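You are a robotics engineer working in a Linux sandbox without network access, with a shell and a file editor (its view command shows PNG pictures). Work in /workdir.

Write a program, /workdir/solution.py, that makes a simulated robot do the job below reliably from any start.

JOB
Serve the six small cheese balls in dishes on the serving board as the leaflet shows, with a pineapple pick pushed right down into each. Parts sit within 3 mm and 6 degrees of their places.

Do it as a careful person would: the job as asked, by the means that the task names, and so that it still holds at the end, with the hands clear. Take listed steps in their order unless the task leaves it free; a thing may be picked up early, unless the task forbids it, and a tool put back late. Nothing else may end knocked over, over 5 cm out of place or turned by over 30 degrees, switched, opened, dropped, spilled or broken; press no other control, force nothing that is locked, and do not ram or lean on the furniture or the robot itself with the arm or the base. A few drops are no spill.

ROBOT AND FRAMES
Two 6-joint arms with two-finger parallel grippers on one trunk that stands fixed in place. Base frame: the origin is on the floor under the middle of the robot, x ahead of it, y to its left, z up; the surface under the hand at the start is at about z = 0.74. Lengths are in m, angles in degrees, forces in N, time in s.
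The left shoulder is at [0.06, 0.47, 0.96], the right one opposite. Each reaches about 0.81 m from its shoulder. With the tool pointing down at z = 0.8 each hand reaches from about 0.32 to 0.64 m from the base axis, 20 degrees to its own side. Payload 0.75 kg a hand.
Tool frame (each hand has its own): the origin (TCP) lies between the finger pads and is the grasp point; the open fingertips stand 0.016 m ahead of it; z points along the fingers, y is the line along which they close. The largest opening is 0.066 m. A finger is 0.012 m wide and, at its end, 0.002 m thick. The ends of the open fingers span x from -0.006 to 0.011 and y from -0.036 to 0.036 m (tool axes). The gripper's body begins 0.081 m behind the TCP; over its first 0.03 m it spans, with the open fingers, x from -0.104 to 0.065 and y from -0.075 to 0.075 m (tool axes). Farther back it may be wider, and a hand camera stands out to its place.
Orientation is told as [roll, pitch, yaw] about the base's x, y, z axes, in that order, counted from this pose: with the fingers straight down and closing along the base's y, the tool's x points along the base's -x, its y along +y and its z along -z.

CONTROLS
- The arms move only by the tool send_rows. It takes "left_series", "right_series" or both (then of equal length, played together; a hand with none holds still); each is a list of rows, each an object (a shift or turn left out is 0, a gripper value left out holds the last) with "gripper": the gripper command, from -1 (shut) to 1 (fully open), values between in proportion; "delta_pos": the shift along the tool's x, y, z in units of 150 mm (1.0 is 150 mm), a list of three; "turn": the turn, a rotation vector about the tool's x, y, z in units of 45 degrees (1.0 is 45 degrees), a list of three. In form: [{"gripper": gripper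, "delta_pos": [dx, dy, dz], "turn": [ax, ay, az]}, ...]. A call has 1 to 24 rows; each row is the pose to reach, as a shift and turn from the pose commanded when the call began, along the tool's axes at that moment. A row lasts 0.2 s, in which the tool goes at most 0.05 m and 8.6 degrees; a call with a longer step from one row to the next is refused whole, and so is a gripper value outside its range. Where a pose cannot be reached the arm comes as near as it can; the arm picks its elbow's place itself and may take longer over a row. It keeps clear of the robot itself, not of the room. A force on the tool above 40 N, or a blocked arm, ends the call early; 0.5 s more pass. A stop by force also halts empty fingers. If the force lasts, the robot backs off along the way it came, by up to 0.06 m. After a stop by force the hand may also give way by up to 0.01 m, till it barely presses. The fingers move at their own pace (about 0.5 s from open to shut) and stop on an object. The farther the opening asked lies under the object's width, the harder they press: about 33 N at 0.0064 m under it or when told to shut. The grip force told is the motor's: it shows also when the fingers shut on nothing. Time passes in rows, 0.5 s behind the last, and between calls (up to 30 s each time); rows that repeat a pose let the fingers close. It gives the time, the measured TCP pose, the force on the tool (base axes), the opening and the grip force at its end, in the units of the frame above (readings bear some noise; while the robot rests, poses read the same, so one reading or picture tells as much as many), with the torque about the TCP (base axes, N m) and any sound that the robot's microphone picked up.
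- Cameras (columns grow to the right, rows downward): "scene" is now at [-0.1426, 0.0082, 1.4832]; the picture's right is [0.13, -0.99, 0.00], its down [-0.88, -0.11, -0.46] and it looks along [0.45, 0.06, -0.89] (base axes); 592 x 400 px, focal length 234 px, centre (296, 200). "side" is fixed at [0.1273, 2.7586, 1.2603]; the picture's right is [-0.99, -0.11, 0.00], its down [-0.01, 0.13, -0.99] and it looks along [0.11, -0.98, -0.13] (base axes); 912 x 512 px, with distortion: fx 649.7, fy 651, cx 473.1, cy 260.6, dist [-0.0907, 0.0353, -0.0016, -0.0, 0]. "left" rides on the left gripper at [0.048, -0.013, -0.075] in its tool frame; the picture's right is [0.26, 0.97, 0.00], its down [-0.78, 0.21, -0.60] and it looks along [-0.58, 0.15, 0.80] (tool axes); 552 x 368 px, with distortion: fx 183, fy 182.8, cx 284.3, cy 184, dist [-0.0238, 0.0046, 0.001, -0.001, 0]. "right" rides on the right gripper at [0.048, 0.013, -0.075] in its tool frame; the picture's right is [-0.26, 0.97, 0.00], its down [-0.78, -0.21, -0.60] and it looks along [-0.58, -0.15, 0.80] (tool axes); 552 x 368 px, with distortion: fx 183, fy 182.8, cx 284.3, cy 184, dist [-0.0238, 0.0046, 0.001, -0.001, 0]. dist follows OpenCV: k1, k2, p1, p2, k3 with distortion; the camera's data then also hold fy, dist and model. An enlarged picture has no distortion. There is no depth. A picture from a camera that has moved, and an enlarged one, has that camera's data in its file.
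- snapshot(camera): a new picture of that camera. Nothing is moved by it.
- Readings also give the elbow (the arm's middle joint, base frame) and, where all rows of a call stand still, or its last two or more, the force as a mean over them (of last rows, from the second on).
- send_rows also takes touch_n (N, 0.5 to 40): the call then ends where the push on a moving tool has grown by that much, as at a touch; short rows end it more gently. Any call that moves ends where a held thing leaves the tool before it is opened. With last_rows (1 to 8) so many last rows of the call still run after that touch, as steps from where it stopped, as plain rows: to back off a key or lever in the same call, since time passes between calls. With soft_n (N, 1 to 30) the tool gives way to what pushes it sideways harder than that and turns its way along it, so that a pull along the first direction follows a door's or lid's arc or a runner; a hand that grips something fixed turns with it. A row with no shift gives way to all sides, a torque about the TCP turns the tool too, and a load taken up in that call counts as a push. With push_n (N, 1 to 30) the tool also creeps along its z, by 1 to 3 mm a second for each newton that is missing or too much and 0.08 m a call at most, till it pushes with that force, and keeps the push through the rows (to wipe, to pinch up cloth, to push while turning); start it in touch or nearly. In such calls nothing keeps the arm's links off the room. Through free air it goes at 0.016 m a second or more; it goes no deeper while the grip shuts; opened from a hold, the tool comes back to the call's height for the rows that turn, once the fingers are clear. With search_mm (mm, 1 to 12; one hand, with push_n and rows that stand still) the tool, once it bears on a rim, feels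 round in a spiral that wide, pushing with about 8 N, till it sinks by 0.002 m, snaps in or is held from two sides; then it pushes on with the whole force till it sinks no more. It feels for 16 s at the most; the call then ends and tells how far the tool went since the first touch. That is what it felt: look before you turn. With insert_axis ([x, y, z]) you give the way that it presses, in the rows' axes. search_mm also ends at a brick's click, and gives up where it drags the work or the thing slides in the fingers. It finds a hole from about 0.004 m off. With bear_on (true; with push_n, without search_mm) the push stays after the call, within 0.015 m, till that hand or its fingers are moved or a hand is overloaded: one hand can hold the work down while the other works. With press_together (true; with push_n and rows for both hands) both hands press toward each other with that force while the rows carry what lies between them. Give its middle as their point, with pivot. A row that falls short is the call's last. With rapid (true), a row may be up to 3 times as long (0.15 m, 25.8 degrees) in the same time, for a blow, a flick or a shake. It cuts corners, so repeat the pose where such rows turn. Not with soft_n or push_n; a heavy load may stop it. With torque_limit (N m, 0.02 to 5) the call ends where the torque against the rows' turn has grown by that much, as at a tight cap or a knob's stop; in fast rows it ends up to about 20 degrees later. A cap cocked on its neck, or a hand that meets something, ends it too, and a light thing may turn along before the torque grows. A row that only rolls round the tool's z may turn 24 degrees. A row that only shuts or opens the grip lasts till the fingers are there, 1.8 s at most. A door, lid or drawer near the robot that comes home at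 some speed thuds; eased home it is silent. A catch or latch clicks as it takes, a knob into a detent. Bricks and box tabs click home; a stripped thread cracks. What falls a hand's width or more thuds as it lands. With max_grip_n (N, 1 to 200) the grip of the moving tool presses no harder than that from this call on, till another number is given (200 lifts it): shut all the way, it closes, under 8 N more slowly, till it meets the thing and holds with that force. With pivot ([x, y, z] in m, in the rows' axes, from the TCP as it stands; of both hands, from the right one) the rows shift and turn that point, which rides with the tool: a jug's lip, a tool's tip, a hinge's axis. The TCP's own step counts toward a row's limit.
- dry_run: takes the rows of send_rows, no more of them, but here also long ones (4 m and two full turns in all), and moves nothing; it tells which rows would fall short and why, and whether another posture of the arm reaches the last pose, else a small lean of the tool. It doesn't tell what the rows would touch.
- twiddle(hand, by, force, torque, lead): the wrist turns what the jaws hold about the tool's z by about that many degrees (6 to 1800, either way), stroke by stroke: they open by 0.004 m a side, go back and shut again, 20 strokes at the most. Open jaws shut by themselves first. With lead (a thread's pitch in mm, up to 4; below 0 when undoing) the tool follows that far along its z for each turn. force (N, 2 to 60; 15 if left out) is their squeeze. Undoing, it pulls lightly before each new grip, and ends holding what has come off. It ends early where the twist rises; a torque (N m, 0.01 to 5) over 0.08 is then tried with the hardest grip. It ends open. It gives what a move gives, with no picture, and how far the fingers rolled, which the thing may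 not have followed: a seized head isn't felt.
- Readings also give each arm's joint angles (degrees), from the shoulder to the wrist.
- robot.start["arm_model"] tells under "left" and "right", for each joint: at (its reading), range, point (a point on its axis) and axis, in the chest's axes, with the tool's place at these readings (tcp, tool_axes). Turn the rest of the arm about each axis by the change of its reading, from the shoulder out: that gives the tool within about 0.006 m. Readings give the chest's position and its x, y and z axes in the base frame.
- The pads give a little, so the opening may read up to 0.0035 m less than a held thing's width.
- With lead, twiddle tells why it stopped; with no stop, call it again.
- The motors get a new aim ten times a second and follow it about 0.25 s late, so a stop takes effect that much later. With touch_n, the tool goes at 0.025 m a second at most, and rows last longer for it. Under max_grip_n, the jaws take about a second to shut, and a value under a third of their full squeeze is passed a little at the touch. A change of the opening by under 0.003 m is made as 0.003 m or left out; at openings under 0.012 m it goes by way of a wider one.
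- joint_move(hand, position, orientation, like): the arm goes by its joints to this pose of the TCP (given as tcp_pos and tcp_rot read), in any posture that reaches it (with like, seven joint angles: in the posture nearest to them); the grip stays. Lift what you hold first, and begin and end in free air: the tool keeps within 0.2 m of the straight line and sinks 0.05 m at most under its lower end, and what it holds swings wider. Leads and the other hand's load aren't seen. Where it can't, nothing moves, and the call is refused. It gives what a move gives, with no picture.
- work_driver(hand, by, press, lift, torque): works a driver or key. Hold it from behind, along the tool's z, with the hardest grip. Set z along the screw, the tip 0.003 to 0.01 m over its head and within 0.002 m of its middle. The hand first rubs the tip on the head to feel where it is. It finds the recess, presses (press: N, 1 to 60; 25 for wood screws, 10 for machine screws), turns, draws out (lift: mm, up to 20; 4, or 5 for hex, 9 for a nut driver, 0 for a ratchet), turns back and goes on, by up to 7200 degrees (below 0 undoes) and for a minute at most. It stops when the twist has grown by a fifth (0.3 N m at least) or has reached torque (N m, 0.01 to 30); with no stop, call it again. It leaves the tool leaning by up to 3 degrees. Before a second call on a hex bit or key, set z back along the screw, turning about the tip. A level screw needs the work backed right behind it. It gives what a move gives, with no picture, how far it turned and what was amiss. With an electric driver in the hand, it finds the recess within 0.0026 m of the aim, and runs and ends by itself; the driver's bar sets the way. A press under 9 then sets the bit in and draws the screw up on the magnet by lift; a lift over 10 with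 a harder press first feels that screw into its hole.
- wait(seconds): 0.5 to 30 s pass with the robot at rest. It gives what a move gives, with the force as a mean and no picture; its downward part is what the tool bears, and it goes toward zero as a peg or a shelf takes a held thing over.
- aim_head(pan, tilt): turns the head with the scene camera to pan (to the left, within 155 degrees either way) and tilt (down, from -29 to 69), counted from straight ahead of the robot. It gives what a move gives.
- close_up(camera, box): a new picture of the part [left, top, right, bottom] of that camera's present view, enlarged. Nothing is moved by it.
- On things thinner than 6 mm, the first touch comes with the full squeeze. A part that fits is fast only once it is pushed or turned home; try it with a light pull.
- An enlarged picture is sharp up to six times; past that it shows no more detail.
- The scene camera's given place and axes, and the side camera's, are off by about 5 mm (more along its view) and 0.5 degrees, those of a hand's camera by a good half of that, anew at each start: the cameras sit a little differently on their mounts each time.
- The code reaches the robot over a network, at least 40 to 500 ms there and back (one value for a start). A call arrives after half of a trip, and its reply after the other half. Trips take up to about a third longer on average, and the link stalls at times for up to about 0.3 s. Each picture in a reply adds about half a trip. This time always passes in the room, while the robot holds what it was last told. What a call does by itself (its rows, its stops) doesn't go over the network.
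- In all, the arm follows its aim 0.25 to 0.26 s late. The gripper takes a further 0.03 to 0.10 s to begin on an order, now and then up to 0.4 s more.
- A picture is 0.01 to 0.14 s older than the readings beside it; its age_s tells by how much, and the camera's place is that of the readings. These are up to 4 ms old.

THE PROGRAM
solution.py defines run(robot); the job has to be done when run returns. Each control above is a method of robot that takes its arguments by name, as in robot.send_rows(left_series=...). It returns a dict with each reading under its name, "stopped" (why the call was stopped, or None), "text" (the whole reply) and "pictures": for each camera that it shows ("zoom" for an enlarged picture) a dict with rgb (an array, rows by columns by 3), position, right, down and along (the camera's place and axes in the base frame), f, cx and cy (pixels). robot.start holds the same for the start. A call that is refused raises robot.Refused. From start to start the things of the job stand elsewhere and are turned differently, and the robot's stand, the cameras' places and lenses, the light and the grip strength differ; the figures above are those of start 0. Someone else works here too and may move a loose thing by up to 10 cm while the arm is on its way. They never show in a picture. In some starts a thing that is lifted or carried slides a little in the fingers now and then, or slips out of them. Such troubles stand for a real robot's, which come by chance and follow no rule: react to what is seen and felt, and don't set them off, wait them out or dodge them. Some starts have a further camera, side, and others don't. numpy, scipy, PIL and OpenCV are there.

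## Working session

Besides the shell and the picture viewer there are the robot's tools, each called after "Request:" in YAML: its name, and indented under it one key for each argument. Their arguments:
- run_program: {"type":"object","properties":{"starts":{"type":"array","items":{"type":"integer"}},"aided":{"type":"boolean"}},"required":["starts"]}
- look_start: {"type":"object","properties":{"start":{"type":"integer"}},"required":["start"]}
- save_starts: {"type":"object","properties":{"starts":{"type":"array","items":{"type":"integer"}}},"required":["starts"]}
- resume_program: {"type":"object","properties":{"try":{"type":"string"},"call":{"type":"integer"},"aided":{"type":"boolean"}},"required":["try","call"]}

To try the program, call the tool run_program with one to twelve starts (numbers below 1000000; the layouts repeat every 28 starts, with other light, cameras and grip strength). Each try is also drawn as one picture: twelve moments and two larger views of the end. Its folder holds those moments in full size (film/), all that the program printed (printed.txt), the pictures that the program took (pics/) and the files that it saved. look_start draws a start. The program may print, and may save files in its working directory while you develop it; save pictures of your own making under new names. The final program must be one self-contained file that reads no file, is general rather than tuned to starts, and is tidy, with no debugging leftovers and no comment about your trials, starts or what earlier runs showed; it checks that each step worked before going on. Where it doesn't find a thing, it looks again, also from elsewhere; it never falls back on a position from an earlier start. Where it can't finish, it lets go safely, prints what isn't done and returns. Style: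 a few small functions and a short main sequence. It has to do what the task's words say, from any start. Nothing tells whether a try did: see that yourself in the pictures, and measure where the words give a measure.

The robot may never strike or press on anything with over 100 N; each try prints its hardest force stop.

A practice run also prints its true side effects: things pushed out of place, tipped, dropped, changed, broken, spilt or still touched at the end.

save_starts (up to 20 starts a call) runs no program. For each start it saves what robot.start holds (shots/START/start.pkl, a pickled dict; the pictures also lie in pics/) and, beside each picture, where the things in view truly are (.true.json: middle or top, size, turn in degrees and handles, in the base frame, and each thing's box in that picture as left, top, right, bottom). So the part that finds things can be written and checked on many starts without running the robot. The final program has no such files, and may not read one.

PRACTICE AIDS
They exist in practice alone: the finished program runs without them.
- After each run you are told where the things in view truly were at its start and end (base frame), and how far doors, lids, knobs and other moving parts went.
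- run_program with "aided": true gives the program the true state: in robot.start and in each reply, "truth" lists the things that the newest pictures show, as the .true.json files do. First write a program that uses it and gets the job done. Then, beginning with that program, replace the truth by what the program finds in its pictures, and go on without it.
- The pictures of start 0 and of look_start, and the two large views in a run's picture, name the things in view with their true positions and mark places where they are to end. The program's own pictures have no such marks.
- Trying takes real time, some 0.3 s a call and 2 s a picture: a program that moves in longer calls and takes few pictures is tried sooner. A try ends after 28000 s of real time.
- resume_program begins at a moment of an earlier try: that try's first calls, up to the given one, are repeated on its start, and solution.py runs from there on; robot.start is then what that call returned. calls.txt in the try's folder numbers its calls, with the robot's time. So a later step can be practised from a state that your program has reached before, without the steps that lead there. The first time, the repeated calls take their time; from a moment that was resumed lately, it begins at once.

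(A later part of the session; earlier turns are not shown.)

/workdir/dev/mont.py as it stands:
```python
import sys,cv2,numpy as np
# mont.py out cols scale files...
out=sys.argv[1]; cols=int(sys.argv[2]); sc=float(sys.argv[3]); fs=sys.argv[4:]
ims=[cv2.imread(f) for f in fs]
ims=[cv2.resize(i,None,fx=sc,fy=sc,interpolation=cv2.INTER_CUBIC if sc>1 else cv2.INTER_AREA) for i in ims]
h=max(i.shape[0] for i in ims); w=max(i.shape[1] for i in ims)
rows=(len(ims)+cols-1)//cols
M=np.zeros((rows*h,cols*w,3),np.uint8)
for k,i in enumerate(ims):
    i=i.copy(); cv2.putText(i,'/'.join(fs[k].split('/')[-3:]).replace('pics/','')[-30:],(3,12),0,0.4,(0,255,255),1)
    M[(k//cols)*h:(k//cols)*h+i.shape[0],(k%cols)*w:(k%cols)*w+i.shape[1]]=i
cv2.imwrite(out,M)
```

View /tmp/m.png

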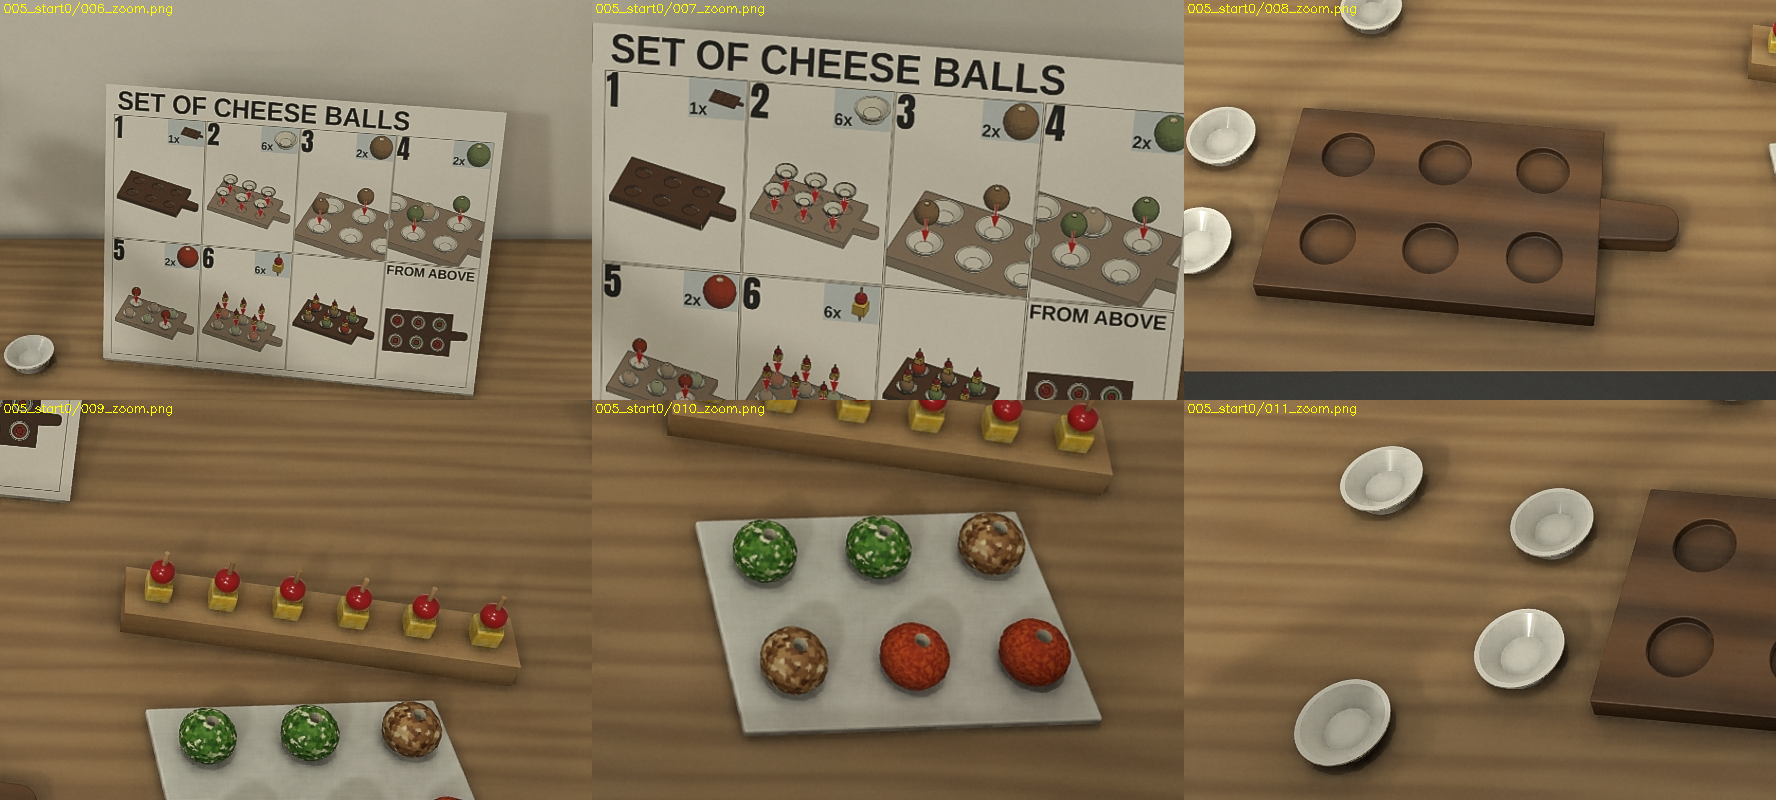

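View /workdir/runs/005_start0/film.png

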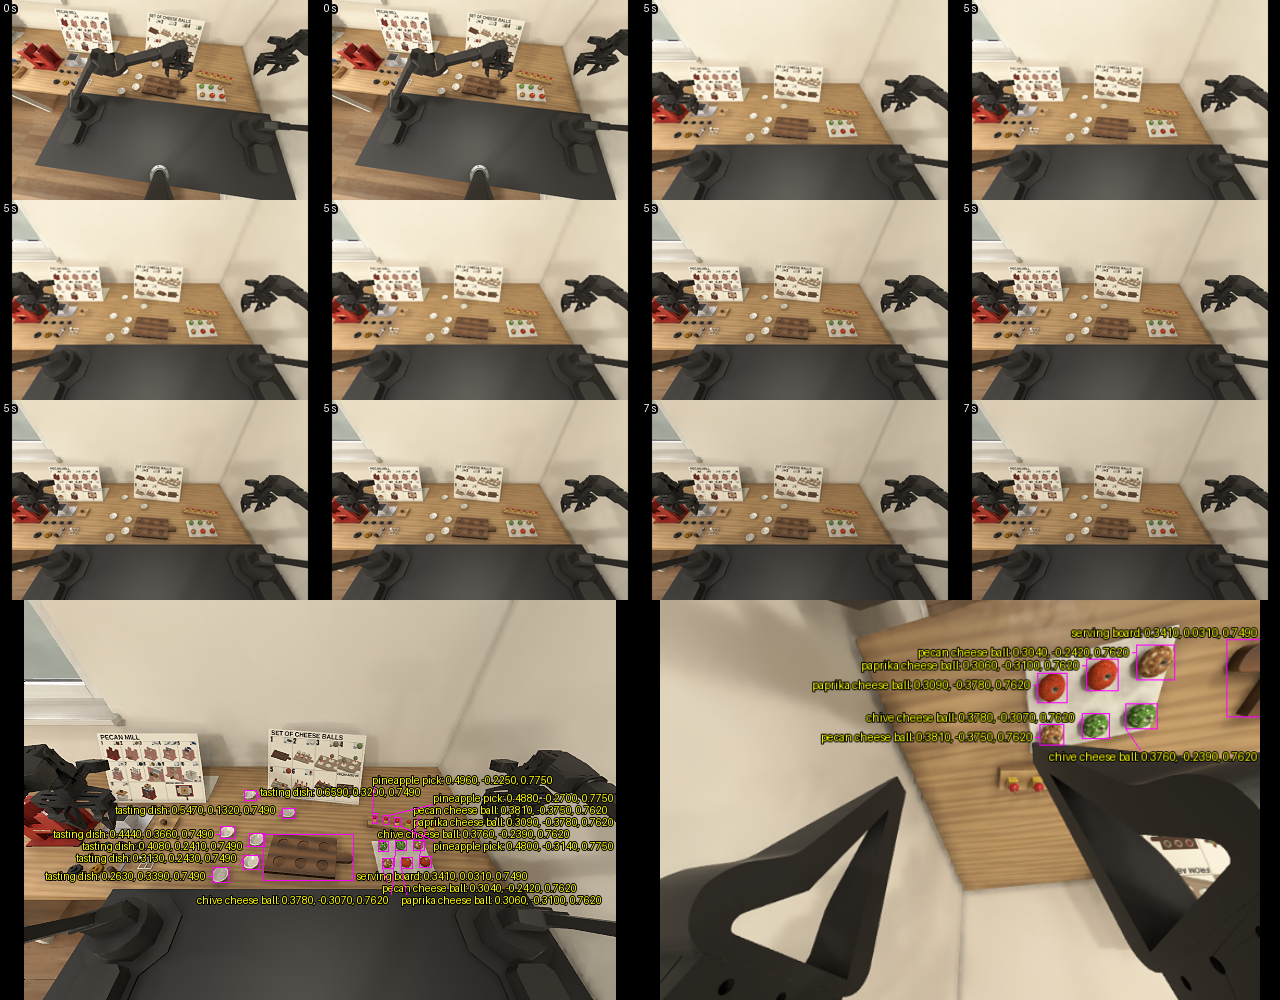

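```bash
cd /workdir; cat > dev/lf.py <<'E'
import cv2,numpy as np,pickle
ims=[]
for s in range(28):
    d=pickle.load(open(f'shots/{s}/start.pkl','rb'))
    im=d['pictures']['scene']['rgb'][:,:,::-1].copy()
    cv2.putText(im,str(s),(5,25),0,0.9,(0,0,255),2)
    ims.append(im[:300])
for k in range(2):
    M=np.vstack([np.hstack(ims[k*12+r*3:k*12+r*3+3]) for r in range(4)])
    cv2.imwrite(f'/tmp/sc{k}.png',M)
E
python3 dev/lf.py
cat > solution.py <<'E'
import numpy as np, time, os, sys
def run(robot):
    r=robot.joint_move(hand='left',position=[0.25,0.55,1.05],orientation=[0,0,0])
    r=robot.aim_head(pan=0,tilt=40)
    c=robot.snapshot(camera='scene')['pictures']['scene']
    def px(p):
        d=np.array(p)-c['position']; z=d@c['along']
        return c['cx']+c['f']*(d@c['right'])/z, c['cy']+c['f']*(d@c['down'])/z
    u,v=px((0.78,0.0,0.85))
    r=robot.close_up(camera='scene',box=[int(u-75),int(v-50),int(u+75),int(v+50)])
    for du in (-28,28):
      for dv in (-15,18):
        r=robot.close_up(camera='scene',box=[int(u+du-36),int(v+dv-24),int(u+du+36),int(v+dv+24)])
E
```

```text
(no output)
```

Request:
run_program:
  starts: [0,2,5]
  aided: true

```text
start 0: the program ran to its end; ended at 6 s after 8 calls; force stops 0; side effects: none; picture: runs/006_start0/film.png
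truly, at the start (base frame, m): serving board middle [0.341, 0.031, 0.749], turned -96.0 degrees; tasting dish middle [0.263, 0.339, 0.749], turned -157.0 degrees; pecan cheese ball middle [0.304, -0.242, 0.762], turned -88.0 degrees; tasting dish middle [0.313, 0.243, 0.749], turned -76.0 degrees; chive cheese ball middle [0.376, -0.239, 0.762], turned -88.0 degrees; tasting dish middle [0.444, 0.366, 0.749], turned 106.0 degrees; paprika cheese ball middle [0.306, -0.31, 0.762], turned -88.0 degrees; tasting dish middle [0.408, 0.241, 0.749], turned -96.0 degrees; paprika cheese ball middle [0.309, -0.378, 0.762], turned -88.0 degrees; tasting dish middle [0.659, 0.32, 0.749], turned 166.0 degrees; pecan cheese ball middle [0.381, -0.375, 0.762], turned -88.0 degrees; tasting dish middle [0.547, 0.132, 0.749], turned -150.0 degrees; chive cheese ball middle [0.378, -0.307, 0.762], turned -88.0 degrees; pineapple pick middle [0.496, -0.225, 0.775], turned -100.0 degrees; pineapple pick middle [0.488, -0.27, 0.775], turned -100.0 degrees; pineapple pick middle [0.48, -0.314, 0.775], turned -100.0 degrees
truly, at the end (base frame, m): serving board middle [0.341, 0.031, 0.749], turned -96.0 degrees; tasting dish middle [0.263, 0.339, 0.749], turned -157.0 degrees; pecan cheese ball middle [0.304, -0.242, 0.762], turned -88.0 degrees; tasting dish middle [0.313, 0.243, 0.749], turned -76.0 degrees; chive cheese ball middle [0.376, -0.239, 0.762], turned -88.0 degrees; tasting dish middle [0.444, 0.366, 0.749], turned 106.0 degrees; paprika cheese ball middle [0.306, -0.31, 0.762], turned -88.0 degrees; tasting dish middle [0.408, 0.241, 0.749], turned -96.0 degrees; paprika cheese ball middle [0.309, -0.378, 0.762], turned -88.0 degrees; tasting dish middle [0.659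, 0.32, 0.749], turned 166.0 degrees; pecan cheese ball middle [0.381, -0.375, 0.762], turned -88.0 degrees; tasting dish middle [0.547, 0.132, 0.749], turned -150.0 degrees; chive cheese ball middle [0.378, -0.307, 0.762], turned -88.0 degrees; pineapple pick middle [0.496, -0.225, 0.775], turned -100.0 degrees; pineapple pick middle [0.488, -0.27, 0.775], turned -100.0 degrees; pineapple pick middle [0.48, -0.314, 0.775], turned -100.0 degrees

start 2: the program ran to its end; ended at 6 s after 8 calls; force stops 0; side effects: none; picture: runs/006_start2/film.png
truly, at the start (base frame, m): serving board middle [0.45, 0.07, 0.749], turned 0.0 degrees; tasting dish middle [0.286, 0.372, 0.749], turned -61.0 degrees; pecan cheese ball middle [0.327, -0.2, 0.762], turned -91.0 degrees; tasting dish middle [0.288, 0.215, 0.749], turned 163.0 degrees; chive cheese ball middle [0.399, -0.202, 0.762], turned -91.0 degrees; tasting dish middle [0.406, 0.443, 0.749], turned 170.0 degrees; paprika cheese ball middle [0.326, -0.268, 0.762], turned -91.0 degrees; tasting dish middle [0.404, 0.294, 0.749], turned -5.0 degrees; paprika cheese ball middle [0.324, -0.336, 0.762], turned -91.0 degrees; tasting dish middle [0.507, 0.427, 0.749], turned -107.0 degrees; pecan cheese ball middle [0.396, -0.338, 0.762], turned -91.0 degrees; tasting dish middle [0.591, 0.21, 0.749], turned -29.0 degrees; chive cheese ball middle [0.398, -0.27, 0.762], turned -91.0 degrees; pineapple pick middle [0.558, -0.113, 0.775], turned -101.0 degrees; pineapple pick middle [0.549, -0.158, 0.775], turned -101.0 degrees; pineapple pick middle [0.54, -0.202, 0.775], turned -101.0 degrees
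truly, at the end (base frame, m): serving board middle [0.45, 0.07, 0.749], turned 0.0 degrees; tasting dish middle [0.286, 0.372, 0.749], turned -61.0 degrees; pecan cheese ball middle [0.327, -0.2, 0.762], turned -91.0 degrees; tasting dish middle [0.288, 0.215, 0.749], turned 163.0 degrees; chive cheese ball middle [0.399, -0.202, 0.762], turned -91.0 degrees; tasting dish middle [0.406, 0.443, 0.749], turned 170.0 degrees; paprika cheese ball middle [0.326, -0.268, 0.762], turned -91.0 degrees; tasting dish middle [0.404, 0.294, 0.749], turned -5.0 degrees; paprika cheese ball middle [0.324, -0.336, 0.762], turned -91.0 degrees; tasting dish middle [0.507, 0.427, 0.749], turned -107.0 degrees; pecan cheese ball middle [0.396, -0.338, 0.762], turned -91.0 degrees; tasting dish middle [0.591, 0.21, 0.749], turned -29.0 degrees; chive cheese ball middle [0.398, -0.27, 0.762], turned -91.0 degrees; pineapple pick middle [0.558, -0.113, 0.775], turned -101.0 degrees; pineapple pick middle [0.549, -0.158, 0.775], turned -101.0 degrees; pineapple pick middle [0.54, -0.202, 0.775], turned -101.0 degrees

start 5: the program ran to its end; ended at 5 s after 8 calls; force stops 0; side effects: none; picture: runs/006_start5/film.png
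truly, at the start (base frame, m): serving board middle [0.424, 0.062, 0.749], turned -170.0 degrees; tasting dish middle [0.273, 0.393, 0.749], turned -89.0 degrees; pecan cheese ball middle [0.299, -0.176, 0.762], turned -65.0 degrees; tasting dish middle [0.326, 0.296, 0.749], turned -91.0 degrees; chive cheese ball middle [0.364, -0.146, 0.762], turned -65.0 degrees; tasting dish middle [0.495, 0.484, 0.749], turned 50.0 degrees; paprika cheese ball middle [0.327, -0.237, 0.762], turned -65.0 degrees; tasting dish middle [0.4, 0.248, 0.749], turned -95.0 degrees; paprika cheese ball middle [0.355, -0.299, 0.762], turned -65.0 degrees; tasting dish middle [0.542, 0.368, 0.749], turned -97.0 degrees; pecan cheese ball middle [0.421, -0.269, 0.762], turned -65.0 degrees; tasting dish middle [0.541, 0.283, 0.749], turned -84.0 degrees; chive cheese ball middle [0.393, -0.208, 0.762], turned -65.0 degrees; pineapple pick middle [0.525, -0.134, 0.775], turned -83.0 degrees; pineapple pick middle [0.53, -0.179, 0.775], turned -83.0 degrees; pineapple pick middle [0.535, -0.223, 0.775], turned -83.0 degrees
truly, at the end (base frame, m): serving board middle [0.424, 0.062, 0.749], turned -170.0 degrees; tasting dish middle [0.273, 0.393, 0.749], turned -89.0 degrees; pecan cheese ball middle [0.299, -0.176, 0.762], turned -65.0 degrees; tasting dish middle [0.326, 0.296, 0.749], turned -91.0 degrees; chive cheese ball middle [0.364, -0.146, 0.762], turned -65.0 degrees; tasting dish middle [0.495, 0.484, 0.749], turned 50.0 degrees; paprika cheese ball middle [0.327, -0.237, 0.762], turned -65.0 degrees; tasting dish middle [0.4, 0.248, 0.749], turned -95.0 degrees; paprika cheese ball middle [0.355, -0.299, 0.762], turned -65.0 degrees; tasting dish middle [0.542, 0.368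, 0.749], turned -97.0 degrees; pecan cheese ball middle [0.421, -0.269, 0.762], turned -65.0 degrees; tasting dish middle [0.541, 0.283, 0.749], turned -84.0 degrees; chive cheese ball middle [0.393, -0.208, 0.762], turned -65.0 degrees; pineapple pick middle [0.525, -0.134, 0.775], turned -83.0 degrees; pineapple pick middle [0.53, -0.179, 0.775], turned -83.0 degrees; pineapple pick middle [0.535, -0.223, 0.775], turned -83.0 degrees
```

View /tmp/sc0.png

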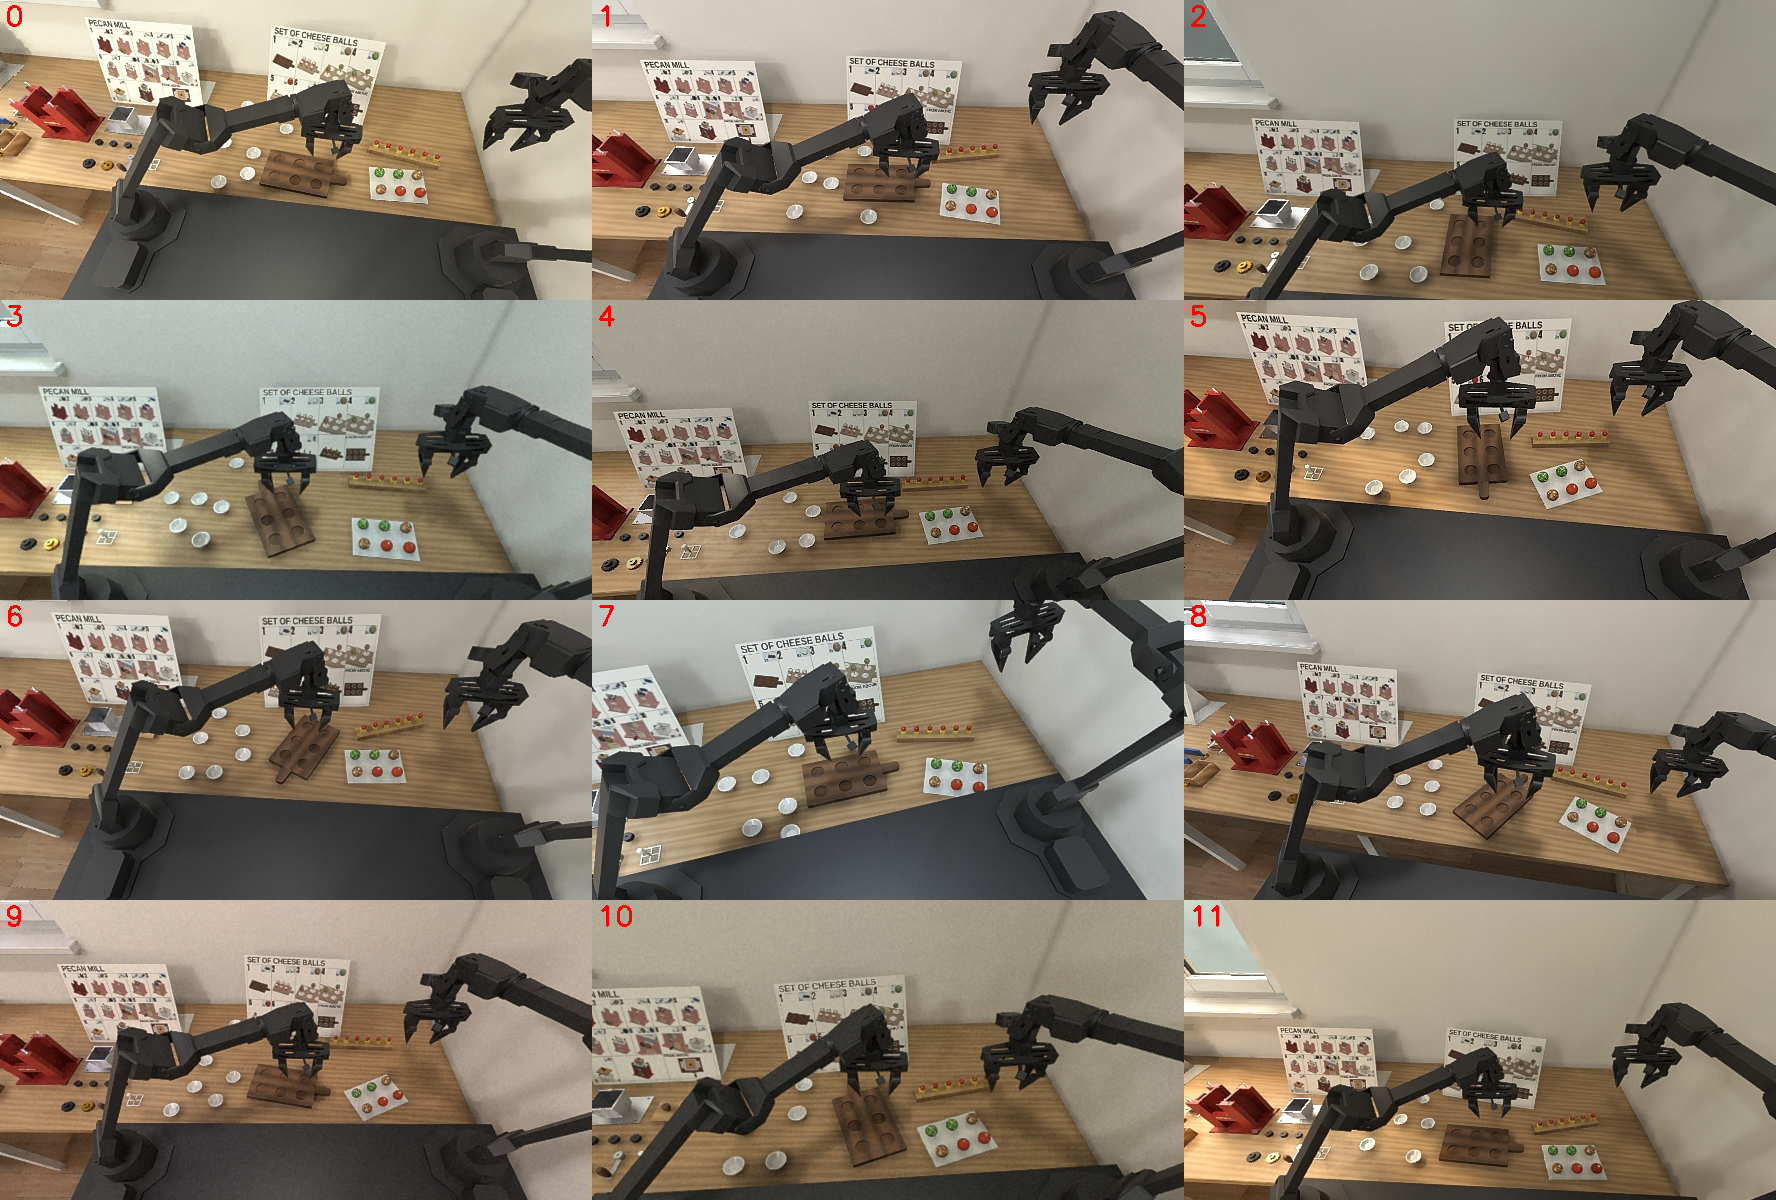

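```bash
cd /workdir; python3 dev/mont.py /tmp/m.png 2 1.5 $(ls runs/006_start0/pics/*zoom*.png | tail -4); python3 dev/mont.py /tmp/m2.png 2 1.3 $(ls runs/006_start2/pics/*zoom*.png | head -1) $(ls runs/006_start5/pics/*zoom*.png | head -1)
```

```text
(no output)
```

View /tmp/m.png

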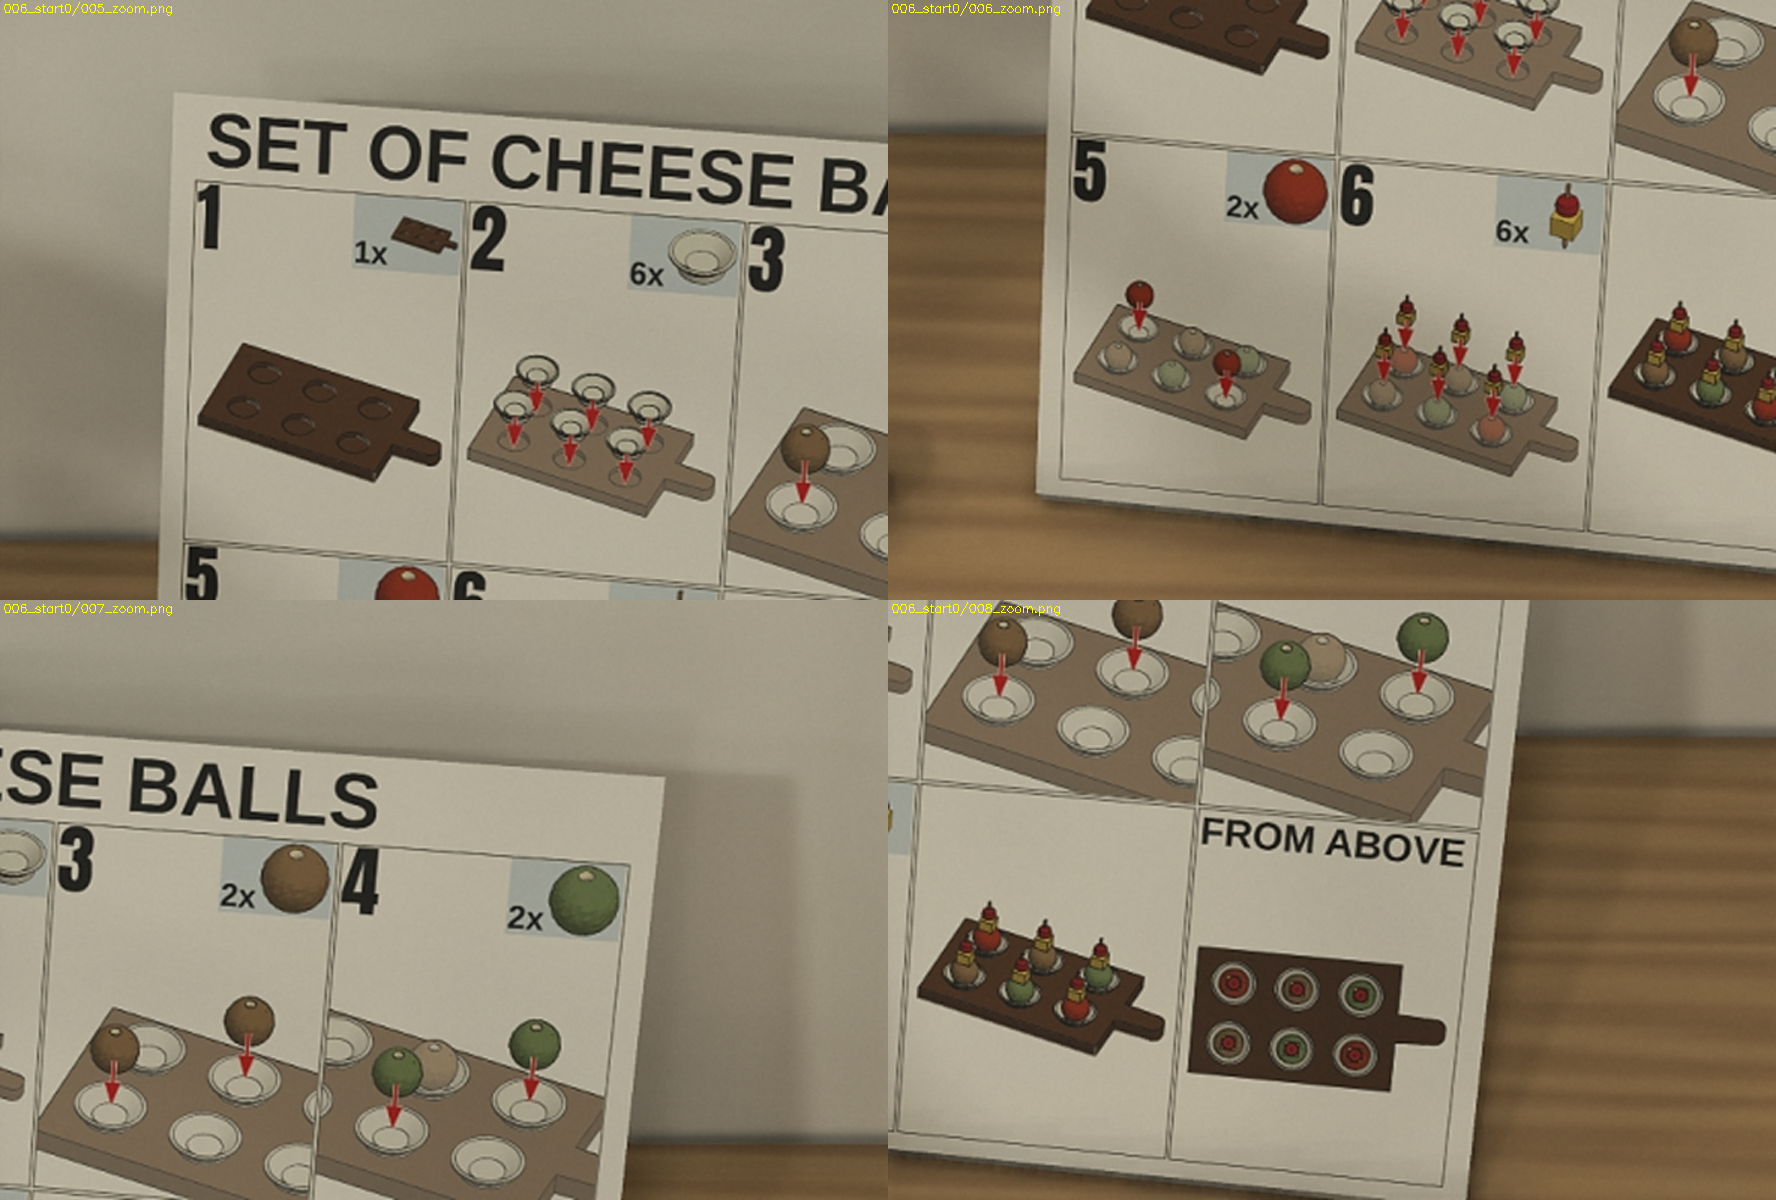

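View /tmp/m2.png

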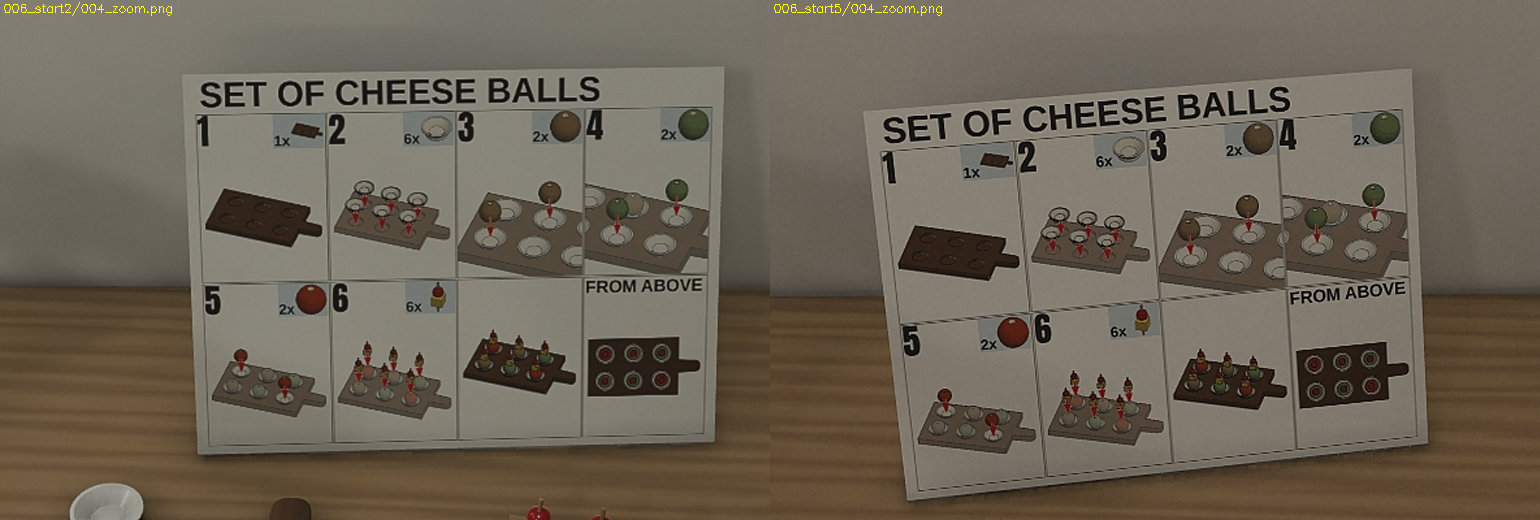

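```bash
cd /workdir; cat > dev/reach.py <<'E'
import json,glob,numpy as np
def tilt(d,z):
    for th in range(0,90):
        t=np.radians(th); r=d-0.2*np.sin(t); h=z+0.2*np.cos(t)-0.96
        D=np.hypot(r,h)
        if D>0.60: continue
        el=np.arctan2(h,r)+np.arccos((0.3058**2+D*D-0.09)/(2*0.3058*D))
        if np.degrees(el)>9.5: return th
    return 99
for s in range(28):
    T=json.load(open(f'shots/{s}/pics/000_scene.true.json'))['things']
    b=[t for t in T if t['name']=='serving board'][0]
    a=np.radians(b['yaw']); R=np.array([[np.cos(a),-np.sin(a)],[np.sin(a),np.cos(a)]])
    P=[np.array(b['centre'][:2])+R@[x-0.025,y] for y in (0.038,-0.038) for x in (-0.078,0,0.078)]
    dl=[np.hypot(p[0]-.06,p[1]-.47) for p in P]; dr=[np.hypot(p[0]-.06,p[1]+.47) for p in P]
    dd=max(np.hypot(t['centre'][0]-.06,t['centre'][1]-.47) for t in T if 'dish' in t['name'])
    dp=max([np.hypot(t['centre'][0]-.06,t['centre'][1]+.47) for t in T if 'pick' in t['name']]+[0])
    print(s,b['yaw'],'L',[tilt(d,0.78) for d in dl],'R',[tilt(d,0.78) for d in dr],'dish',tilt(dd,0.76),'pick',tilt(dp,0.78))
E
python3 dev/reach.py
cat > dev/lib.py <<'E'
import numpy as np, pickle, time
from scipy.spatial.transform import Rotation as Ro
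R0=np.diag([-1.,1,-1])
def rot(rpy): return Ro.from_euler('xyz',rpy,degrees=True).as_matrix()@R0
def rpy(R): return Ro.from_matrix(R@R0).as_euler('xyz',degrees=True)
def ori(yaw,tilt=0): return Ro.from_euler('z',yaw,degrees=True).as_matrix()@Ro.from_euler('y',-tilt,degrees=True).as_matrix()@R0
def px(c,p):
    d=np.array(p)-c['position']; z=d@c['along']
    return np.array([c['cx']+c['f']*(d@c['right'])/z, c['cy']+c['f']*(d@c['down'])/z])
class Bot:
    def __init__(s,robot):
        s.r=robot; s.last=robot.start; s.log=[]; s.cmd={}
    def call(s,name,tag='',**k):
        r=getattr(s.r,name)(**k); s.last=r
        s.log.append((name,tag,k,r)); return r
    def pose(s,h): return np.array(s.last[h+'_tcp_pos']),rot(s.last[h+'_tcp_rot'])
    def rel(s,h,dp,dR=None,grip=None,step=0.04,hold=0,**k):
        p,R=s.pose(h)
        d=R.T@np.array(dp,float); w=np.zeros(3) if dR is None else R.T@Ro.from_matrix(dR).as_rotvec(degrees=True)
        n=int(min(24-hold,max(1,np.ceil(np.linalg.norm(d)/step),np.ceil(np.linalg.norm(w)/7))))
        rows=[{'delta_pos':list(map(float,d*(i+1)/n/0.15)),'turn':list(map(float,w*(i+1)/n/45))} for i in range(n)]
        rows+=[dict(rows[-1]) for _ in range(hold)]
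        if grip is not None: rows[0]['gripper']=grip
        return s.call('send_rows',**{h+'_series':rows},**k)
    def goto(s,h,p,R,it=1,**k):
        for i in range(it):
            p0,Rm=s.pose(h)
            r=s.rel(h,np.array(p)-p0,R@Rm.T,**k)
        return r
    def snap(s,cam,tag=''): return s.call('snapshot',tag,camera=cam)['pictures'][cam]
    def zoom(s,cam,uv,w,tag=''):
        W,H=(592,400) if cam=='scene' else (552,368)
        h=w*H/W; u=min(max(uv[0],w),W-w); v=min(max(uv[1],h),H-h)
        return s.call('close_up',tag,camera=cam,box=[float(u-w),float(v-h),float(u+w),float(v+h)])['pictures']['zoom']
    def save(s): pickle.dump(s.log,open('log.pkl','wb'))
    def show(s,h,t=''):
        l=s.last; print(t,l['time'],l[h+'_tcp_pos'],l[h+'_tcp_rot'],'F',l[h+'_wrist_force'],'w',l[h+'_grip_width'],l[h+'_grip_force'],l['stopped'])
def things(r,name): return [t for t in r['truth'] if name in t['name']]
E
cat > solution.py <<'E'
import sys; sys.path.insert(0,'/workdir/dev')
from lib import *
def run(robot):
    b=Bot(robot); t0=time.time()
    b.call('joint_move',hand='left',position=[0.313,0.243,0.86],orientation=[0,0,0]); b.show('left')
    b.goto('left',[0.313,0.243,0.80],ori(0),it=2); b.show('left')
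    c=b.snap('left'); b.zoom('left',px(c,[0.313,0.243,0.75]),70)
    b.goto('left',[0.313,0.243,0.83],ori(0,35),it=2); b.goto('left',[0.313,0.243,0.80],ori(0,40),it=1); b.show('left')
    c=b.snap('left'); b.zoom('left',px(c,[0.313,0.243,0.75]),70)
    b.goto('left',[0.313,0.243,0.9],ori(0,0))
    b.goto('left',[0.34,0.09,0.86],ori(-45,0),it=2); b.show('left')
    c=b.snap('left')
    b.goto('left',[0.31,0.13,0.80],ori(-45,0),it=2); b.show('left')
    c=b.snap('left'); b.zoom('left',px(c,[0.31,0.13,0.76]),70)
    print('small steps')
    for d in [(1,0,0)]*4+[(-1,0,0)]*4+[(0,1,0)]*4+[(0,-1,0)]*4+[(0,0,1)]*4+[(0,0,-1)]*4:
        b.rel('left',np.array(d)*0.002); b.show('left',d)
    b.goto('left',[0.3,0.3,1.0],ori(0,0))
    b.call('joint_move',hand='right',position=[0.34,-0.3,0.88],orientation=[0,0,0]); b.show('right')
    c=b.snap('right')
    b.goto('right',[0.306,-0.31,0.81],ori(0),it=2); b.show('right')
    c=b.snap('right'); b.zoom('right',px(c,[0.306,-0.31,0.77]),60)
    b.goto('right',[0.45,-0.31,0.86],ori(-10,0))
    b.goto('right',[0.48,-0.314,0.84],ori(-10,0),it=2); b.show('right')
    c=b.snap('right'); b.zoom('right',px(c,[0.48,-0.314,0.78]),60)
    b.goto('right',[0.46,-0.314,0.83],ori(-10,35),it=2); b.show('right')
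    c=b.snap('right'); b.zoom('right',px(c,[0.48,-0.314,0.78]),70)
    b.rel('right',[0,0,0.03],grip=-1,hold=4); b.show('right')
    c=b.snap('right'); b.zoom('right',(276,170),70)
    b.save(); print(time.time()-t0)
E
```

```text
0 -96.0 L [0, 0, 0, 0, 0, 0] R [26, 4, 0, 18, 0, 0] dish 6 pick 0
1 -90.0 L [0, 0, 14, 0, 0, 1] R [40, 17, 0, 25, 4, 0] dish 9 pick 0
2 0.0 L [0, 0, 0, 0, 0, 7] R [14, 26, 45, 0, 7, 21] dish 0 pick 4
3 24.0 L [0, 0, 0, 0, 0, 0] R [2, 20, 45, 0, 7, 29] dish 10 pick 0
4 -88.0 L [0, 0, 10, 0, 0, 0] R [38, 16, 0, 23, 3, 0] dish 7 pick 0
5 -170.0 L [11, 0, 0, 0, 0, 0] R [31, 11, 0, 62, 28, 12] dish 0 pick 0
6 152.0 L [24, 3, 0, 16, 0, 0] R [1, 0, 0, 22, 17, 14] dish 0 pick 0
7 -90.0 L [0, 0, 18, 0, 0, 7] R [15, 0, 0, 4, 0, 0] dish 0 pick 0
8 -34.0 L [0, 0, 17, 0, 0, 21] R [40, 40, 45, 13, 13, 17] dish 38 pick 21
9 -101.0 L [0, 0, 3, 0, 0, 0] R [32, 9, 0, 24, 1, 0] dish 28 pick 8
10 17.0 L [0, 0, 0, 0, 2, 11] R [0, 5, 24, 0, 0, 11] dish 0 pick 0
11 -93.0 L [0, 0, 6, 0, 0, 0] R [28, 7, 0, 17, 0, 0] dish 0 pick 0
12 6.0 L [0, 0, 0, 0, 0, 9] R [0, 13, 30, 0, 0, 13] dish 0 pick 6
13 -26.0 L [0, 1, 24, 0, 8, 32] R [34, 41, 57, 9, 14, 22] dish 24 pick 12
14 -9.0 L [0, 0, 0, 0, 0, 8] R [0, 0, 7, 0, 0, 0] dish 0 pick 0
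15 -9.0 L [0, 0, 0, 0, 0, 7] R [5, 12, 22, 0, 0, 3] dish 13 pick 0
16 22.0 L [0, 0, 0, 0, 0, 3] R [0, 6, 25, 0, 0, 13] dish 0 pick 0
17 -126.0 L [0, 0, 1, 0, 0, 0] R [46, 16, 0, 48, 17, 0] dish 0 pick 0
18 32.0 L [0, 0, 0, 0, 0, 0] R [0, 11, 34, 0, 2, 24] dish 0 pick 1
19 6.0 L [0, 0, 0, 0, 0, 0] R [0, 2, 15, 0, 0, 0] dish 0 pick 0
20 133.0 L [31, 6, 0, 33, 7, 0] R [9, 10, 14, 34, 36, 41] dish 48 pick 1
21 -15.0 L [0, 0, 7, 0, 1, 20] R [5, 11, 21, 0, 0, 1] dish 0 pick 0
22 -169.0 L [2, 0, 0, 0, 0, 0] R [27, 9, 0, 51, 26, 10] dish 0 pick 0
23 175.0 L [17, 1, 0, 2, 0, 0] R [8, 0, 0, 27, 14, 4] dish 0 pick 0
24 -148.0 L [6, 1, 0, 0, 0, 0] R [37, 11, 0, 51, 20, 0] dish 0 pick 0
25 -97.0 L [0, 0, 3, 0, 0, 0] R [22, 1, 0, 13, 0, 0] dish 0 pick 9
26 -179.0 L [7, 0, 0, 0, 0, 0] R [0, 0, 0, 18, 5, 0] dish 0 pick 0
27 2.0 L [0, 0, 0, 0, 0, 11] R [0, 8, 23, 0, 0, 6] dish 0 pick 0
```

Request:
run_program:
  starts: [0]
  aided: true

```text
start 0: the program crashed; ended at 5 s after 5 calls; force stops 0; side effects: none; picture: runs/007_start0/film.png
truly, at the start (base frame, m): serving board middle [0.341, 0.031, 0.749], turned -96.0 degrees; tasting dish middle [0.263, 0.339, 0.749], turned -157.0 degrees; pecan cheese ball middle [0.304, -0.242, 0.762], turned -88.0 degrees; tasting dish middle [0.313, 0.243, 0.749], turned -76.0 degrees; chive cheese ball middle [0.376, -0.239, 0.762], turned -88.0 degrees; tasting dish middle [0.444, 0.366, 0.749], turned 106.0 degrees; paprika cheese ball middle [0.306, -0.31, 0.762], turned -88.0 degrees; tasting dish middle [0.408, 0.241, 0.749], turned -96.0 degrees; paprika cheese ball middle [0.309, -0.378, 0.762], turned -88.0 degrees; tasting dish middle [0.659, 0.32, 0.749], turned 166.0 degrees; pecan cheese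 ball middle [0.381, -0.375, 0.762], turned -88.0 degrees; tasting dish middle [0.547, 0.132, 0.749], turned -150.0 degrees; chive cheese ball middle [0.378, -0.307, 0.762], turned -88.0 degrees; pineapple pick middle [0.496, -0.225, 0.775], turned -100.0 degrees; pineapple pick middle [0.488, -0.27, 0.775], turned -100.0 degrees; pineapple pick middle [0.48, -0.314, 0.775], turned -100.0 degrees
truly, at the end (base frame, m): serving board middle [0.341, 0.031, 0.749], turned -96.0 degrees; tasting dish middle [0.263, 0.339, 0.749], turned -157.0 degrees; pecan cheese ball middle [0.304, -0.242, 0.762], turned -88.0 degrees; tasting dish middle [0.313, 0.243, 0.749], turned -76.0 degrees; chive cheese ball middle [0.376, -0.239, 0.762], turned -88.0 degrees; tasting dish middle [0.444, 0.366, 0.749], turned 106.0 degrees; paprika cheese ball middle [0.306, -0.31, 0.762], turned -88.0 degrees; tasting dish middle [0.408, 0.241, 0.749], turned -96.0 degrees; paprika cheese ball middle [0.309, -0.378, 0.762], turned -88.0 degrees; tasting dish middle [0.659, 0.32, 0.749], turned 166.0 degrees; pecan cheese ball middle [0.381, -0.375, 0.762], turned -88.0 degrees; tasting dish middle [0.547, 0.132, 0.749], turned -150.0 degrees; chive cheese ball middle [0.378, -0.307, 0.762], turned -88.0 degrees; pineapple pick middle [0.496, -0.225, 0.775], turned -100.0 degrees; pineapple pick middle [0.488, -0.27, 0.775], turned -100.0 degrees; pineapple pick middle [0.48, -0.314, 0.775], turned -100.0 degrees
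 2.3 [0.3103, 0.244, 0.8523] [1.0, 1.0, 0.0] F [9.2, -7.1, -3.8] w 0.0659 0.0 None
 4.3 [0.3135, 0.2437, 0.7986] [0.1, -0.1, 0.4] F [2.4, -0.5, 4.8] w 0.0659 0.2 None
Traceback (most recent call last):
  File "solution.py", line 8, in run
    b.goto('left',[0.313,0.243,0.83],ori(0,35),it=2); b.goto('left',[0.313,0.243,0.80],ori(0,40),it=1); b.show('left')
    ~~~~~~^^^^^^^^^^^^^^^^^^^^^^^^^^^^^^^^^^^^^^^^^^
  File "/workdir/dev/lib.py", line 27, in goto
    p0,Rm=s.pose(h)
          ~~~~~~^^^
  File "/workdir/dev/lib.py", line 16, in pose
    def pose(s,h): return np.array(s.last[h+'_tcp_pos']),rot(s.last[h+'_tcp_rot'])
                                   ~~~~~~^^^^^^^^^^^^^^
KeyError: 'left_tcp_pos'
```

```bash
cd /workdir; sed -i "s/r=getattr(s.r,name)(\*\*k); s.last=r/r=getattr(s.r,name)(**k); s.last=r if 'left_tcp_pos' in r else s.last/" dev/lib.py; sed -i "s/^def run(robot):/def run(robot):\n    sys.stdout=open('out.txt','w',buffering=1)/" solution.py
```

```text
(no output)
```

Request:
run_program:
  starts: [0]
  aided: true

```text
start 0: the program ran to its end; ended at 55 s after 61 calls; force stops 0; side effects: none; picture: runs/008_start0/film.png
truly, at the start (base frame, m): serving board middle [0.341, 0.031, 0.749], turned -96.0 degrees; tasting dish middle [0.263, 0.339, 0.749], turned -157.0 degrees; pecan cheese ball middle [0.304, -0.242, 0.762], turned -88.0 degrees; tasting dish middle [0.313, 0.243, 0.749], turned -76.0 degrees; chive cheese ball middle [0.376, -0.239, 0.762], turned -88.0 degrees; tasting dish middle [0.444, 0.366, 0.749], turned 106.0 degrees; paprika cheese ball middle [0.306, -0.31, 0.762], turned -88.0 degrees; tasting dish middle [0.408, 0.241, 0.749], turned -96.0 degrees; paprika cheese ball middle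 [0.309, -0.378, 0.762], turned -88.0 degrees; tasting dish middle [0.659, 0.32, 0.749], turned 166.0 degrees; pecan cheese ball middle [0.381, -0.375, 0.762], turned -88.0 degrees; tasting dish middle [0.547, 0.132, 0.749], turned -150.0 degrees; chive cheese ball middle [0.378, -0.307, 0.762], turned -88.0 degrees; pineapple pick middle [0.496, -0.225, 0.775], turned -100.0 degrees; pineapple pick middle [0.488, -0.27, 0.775], turned -100.0 degrees; pineapple pick middle [0.48, -0.314, 0.775], turned -100.0 degrees
truly, at the end (base frame, m): serving board middle [0.341, 0.031, 0.749], turned -96.0 degrees; tasting dish middle [0.263, 0.339, 0.749], turned -157.0 degrees; pecan cheese ball middle [0.304, -0.242, 0.762], turned -88.0 degrees; tasting dish middle [0.313, 0.243, 0.749], turned -76.0 degrees; chive cheese ball middle [0.376, -0.239, 0.762], turned -88.0 degrees; tasting dish middle [0.444, 0.366, 0.749], turned 106.0 degrees; paprika cheese ball middle [0.306, -0.31, 0.762], turned -88.0 degrees; tasting dish middle [0.408, 0.241, 0.749], turned -96.0 degrees; paprika cheese ball middle [0.309, -0.378, 0.762], turned -88.0 degrees; tasting dish middle [0.659, 0.32, 0.749], turned 166.0 degrees; pecan cheese ball middle [0.381, -0.375, 0.762], turned -88.0 degrees; tasting dish middle [0.547, 0.132, 0.749], turned -150.0 degrees; chive cheese ball middle [0.378, -0.307, 0.762], turned -88.0 degrees; pineapple pick middle [0.496, -0.225, 0.775], turned -100.0 degrees; pineapple pick middle [0.488, -0.27, 0.775], turned -100.0 degrees; pineapple pick middle [0.48, -0.314, 0.775], turned -100.0 degrees
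```

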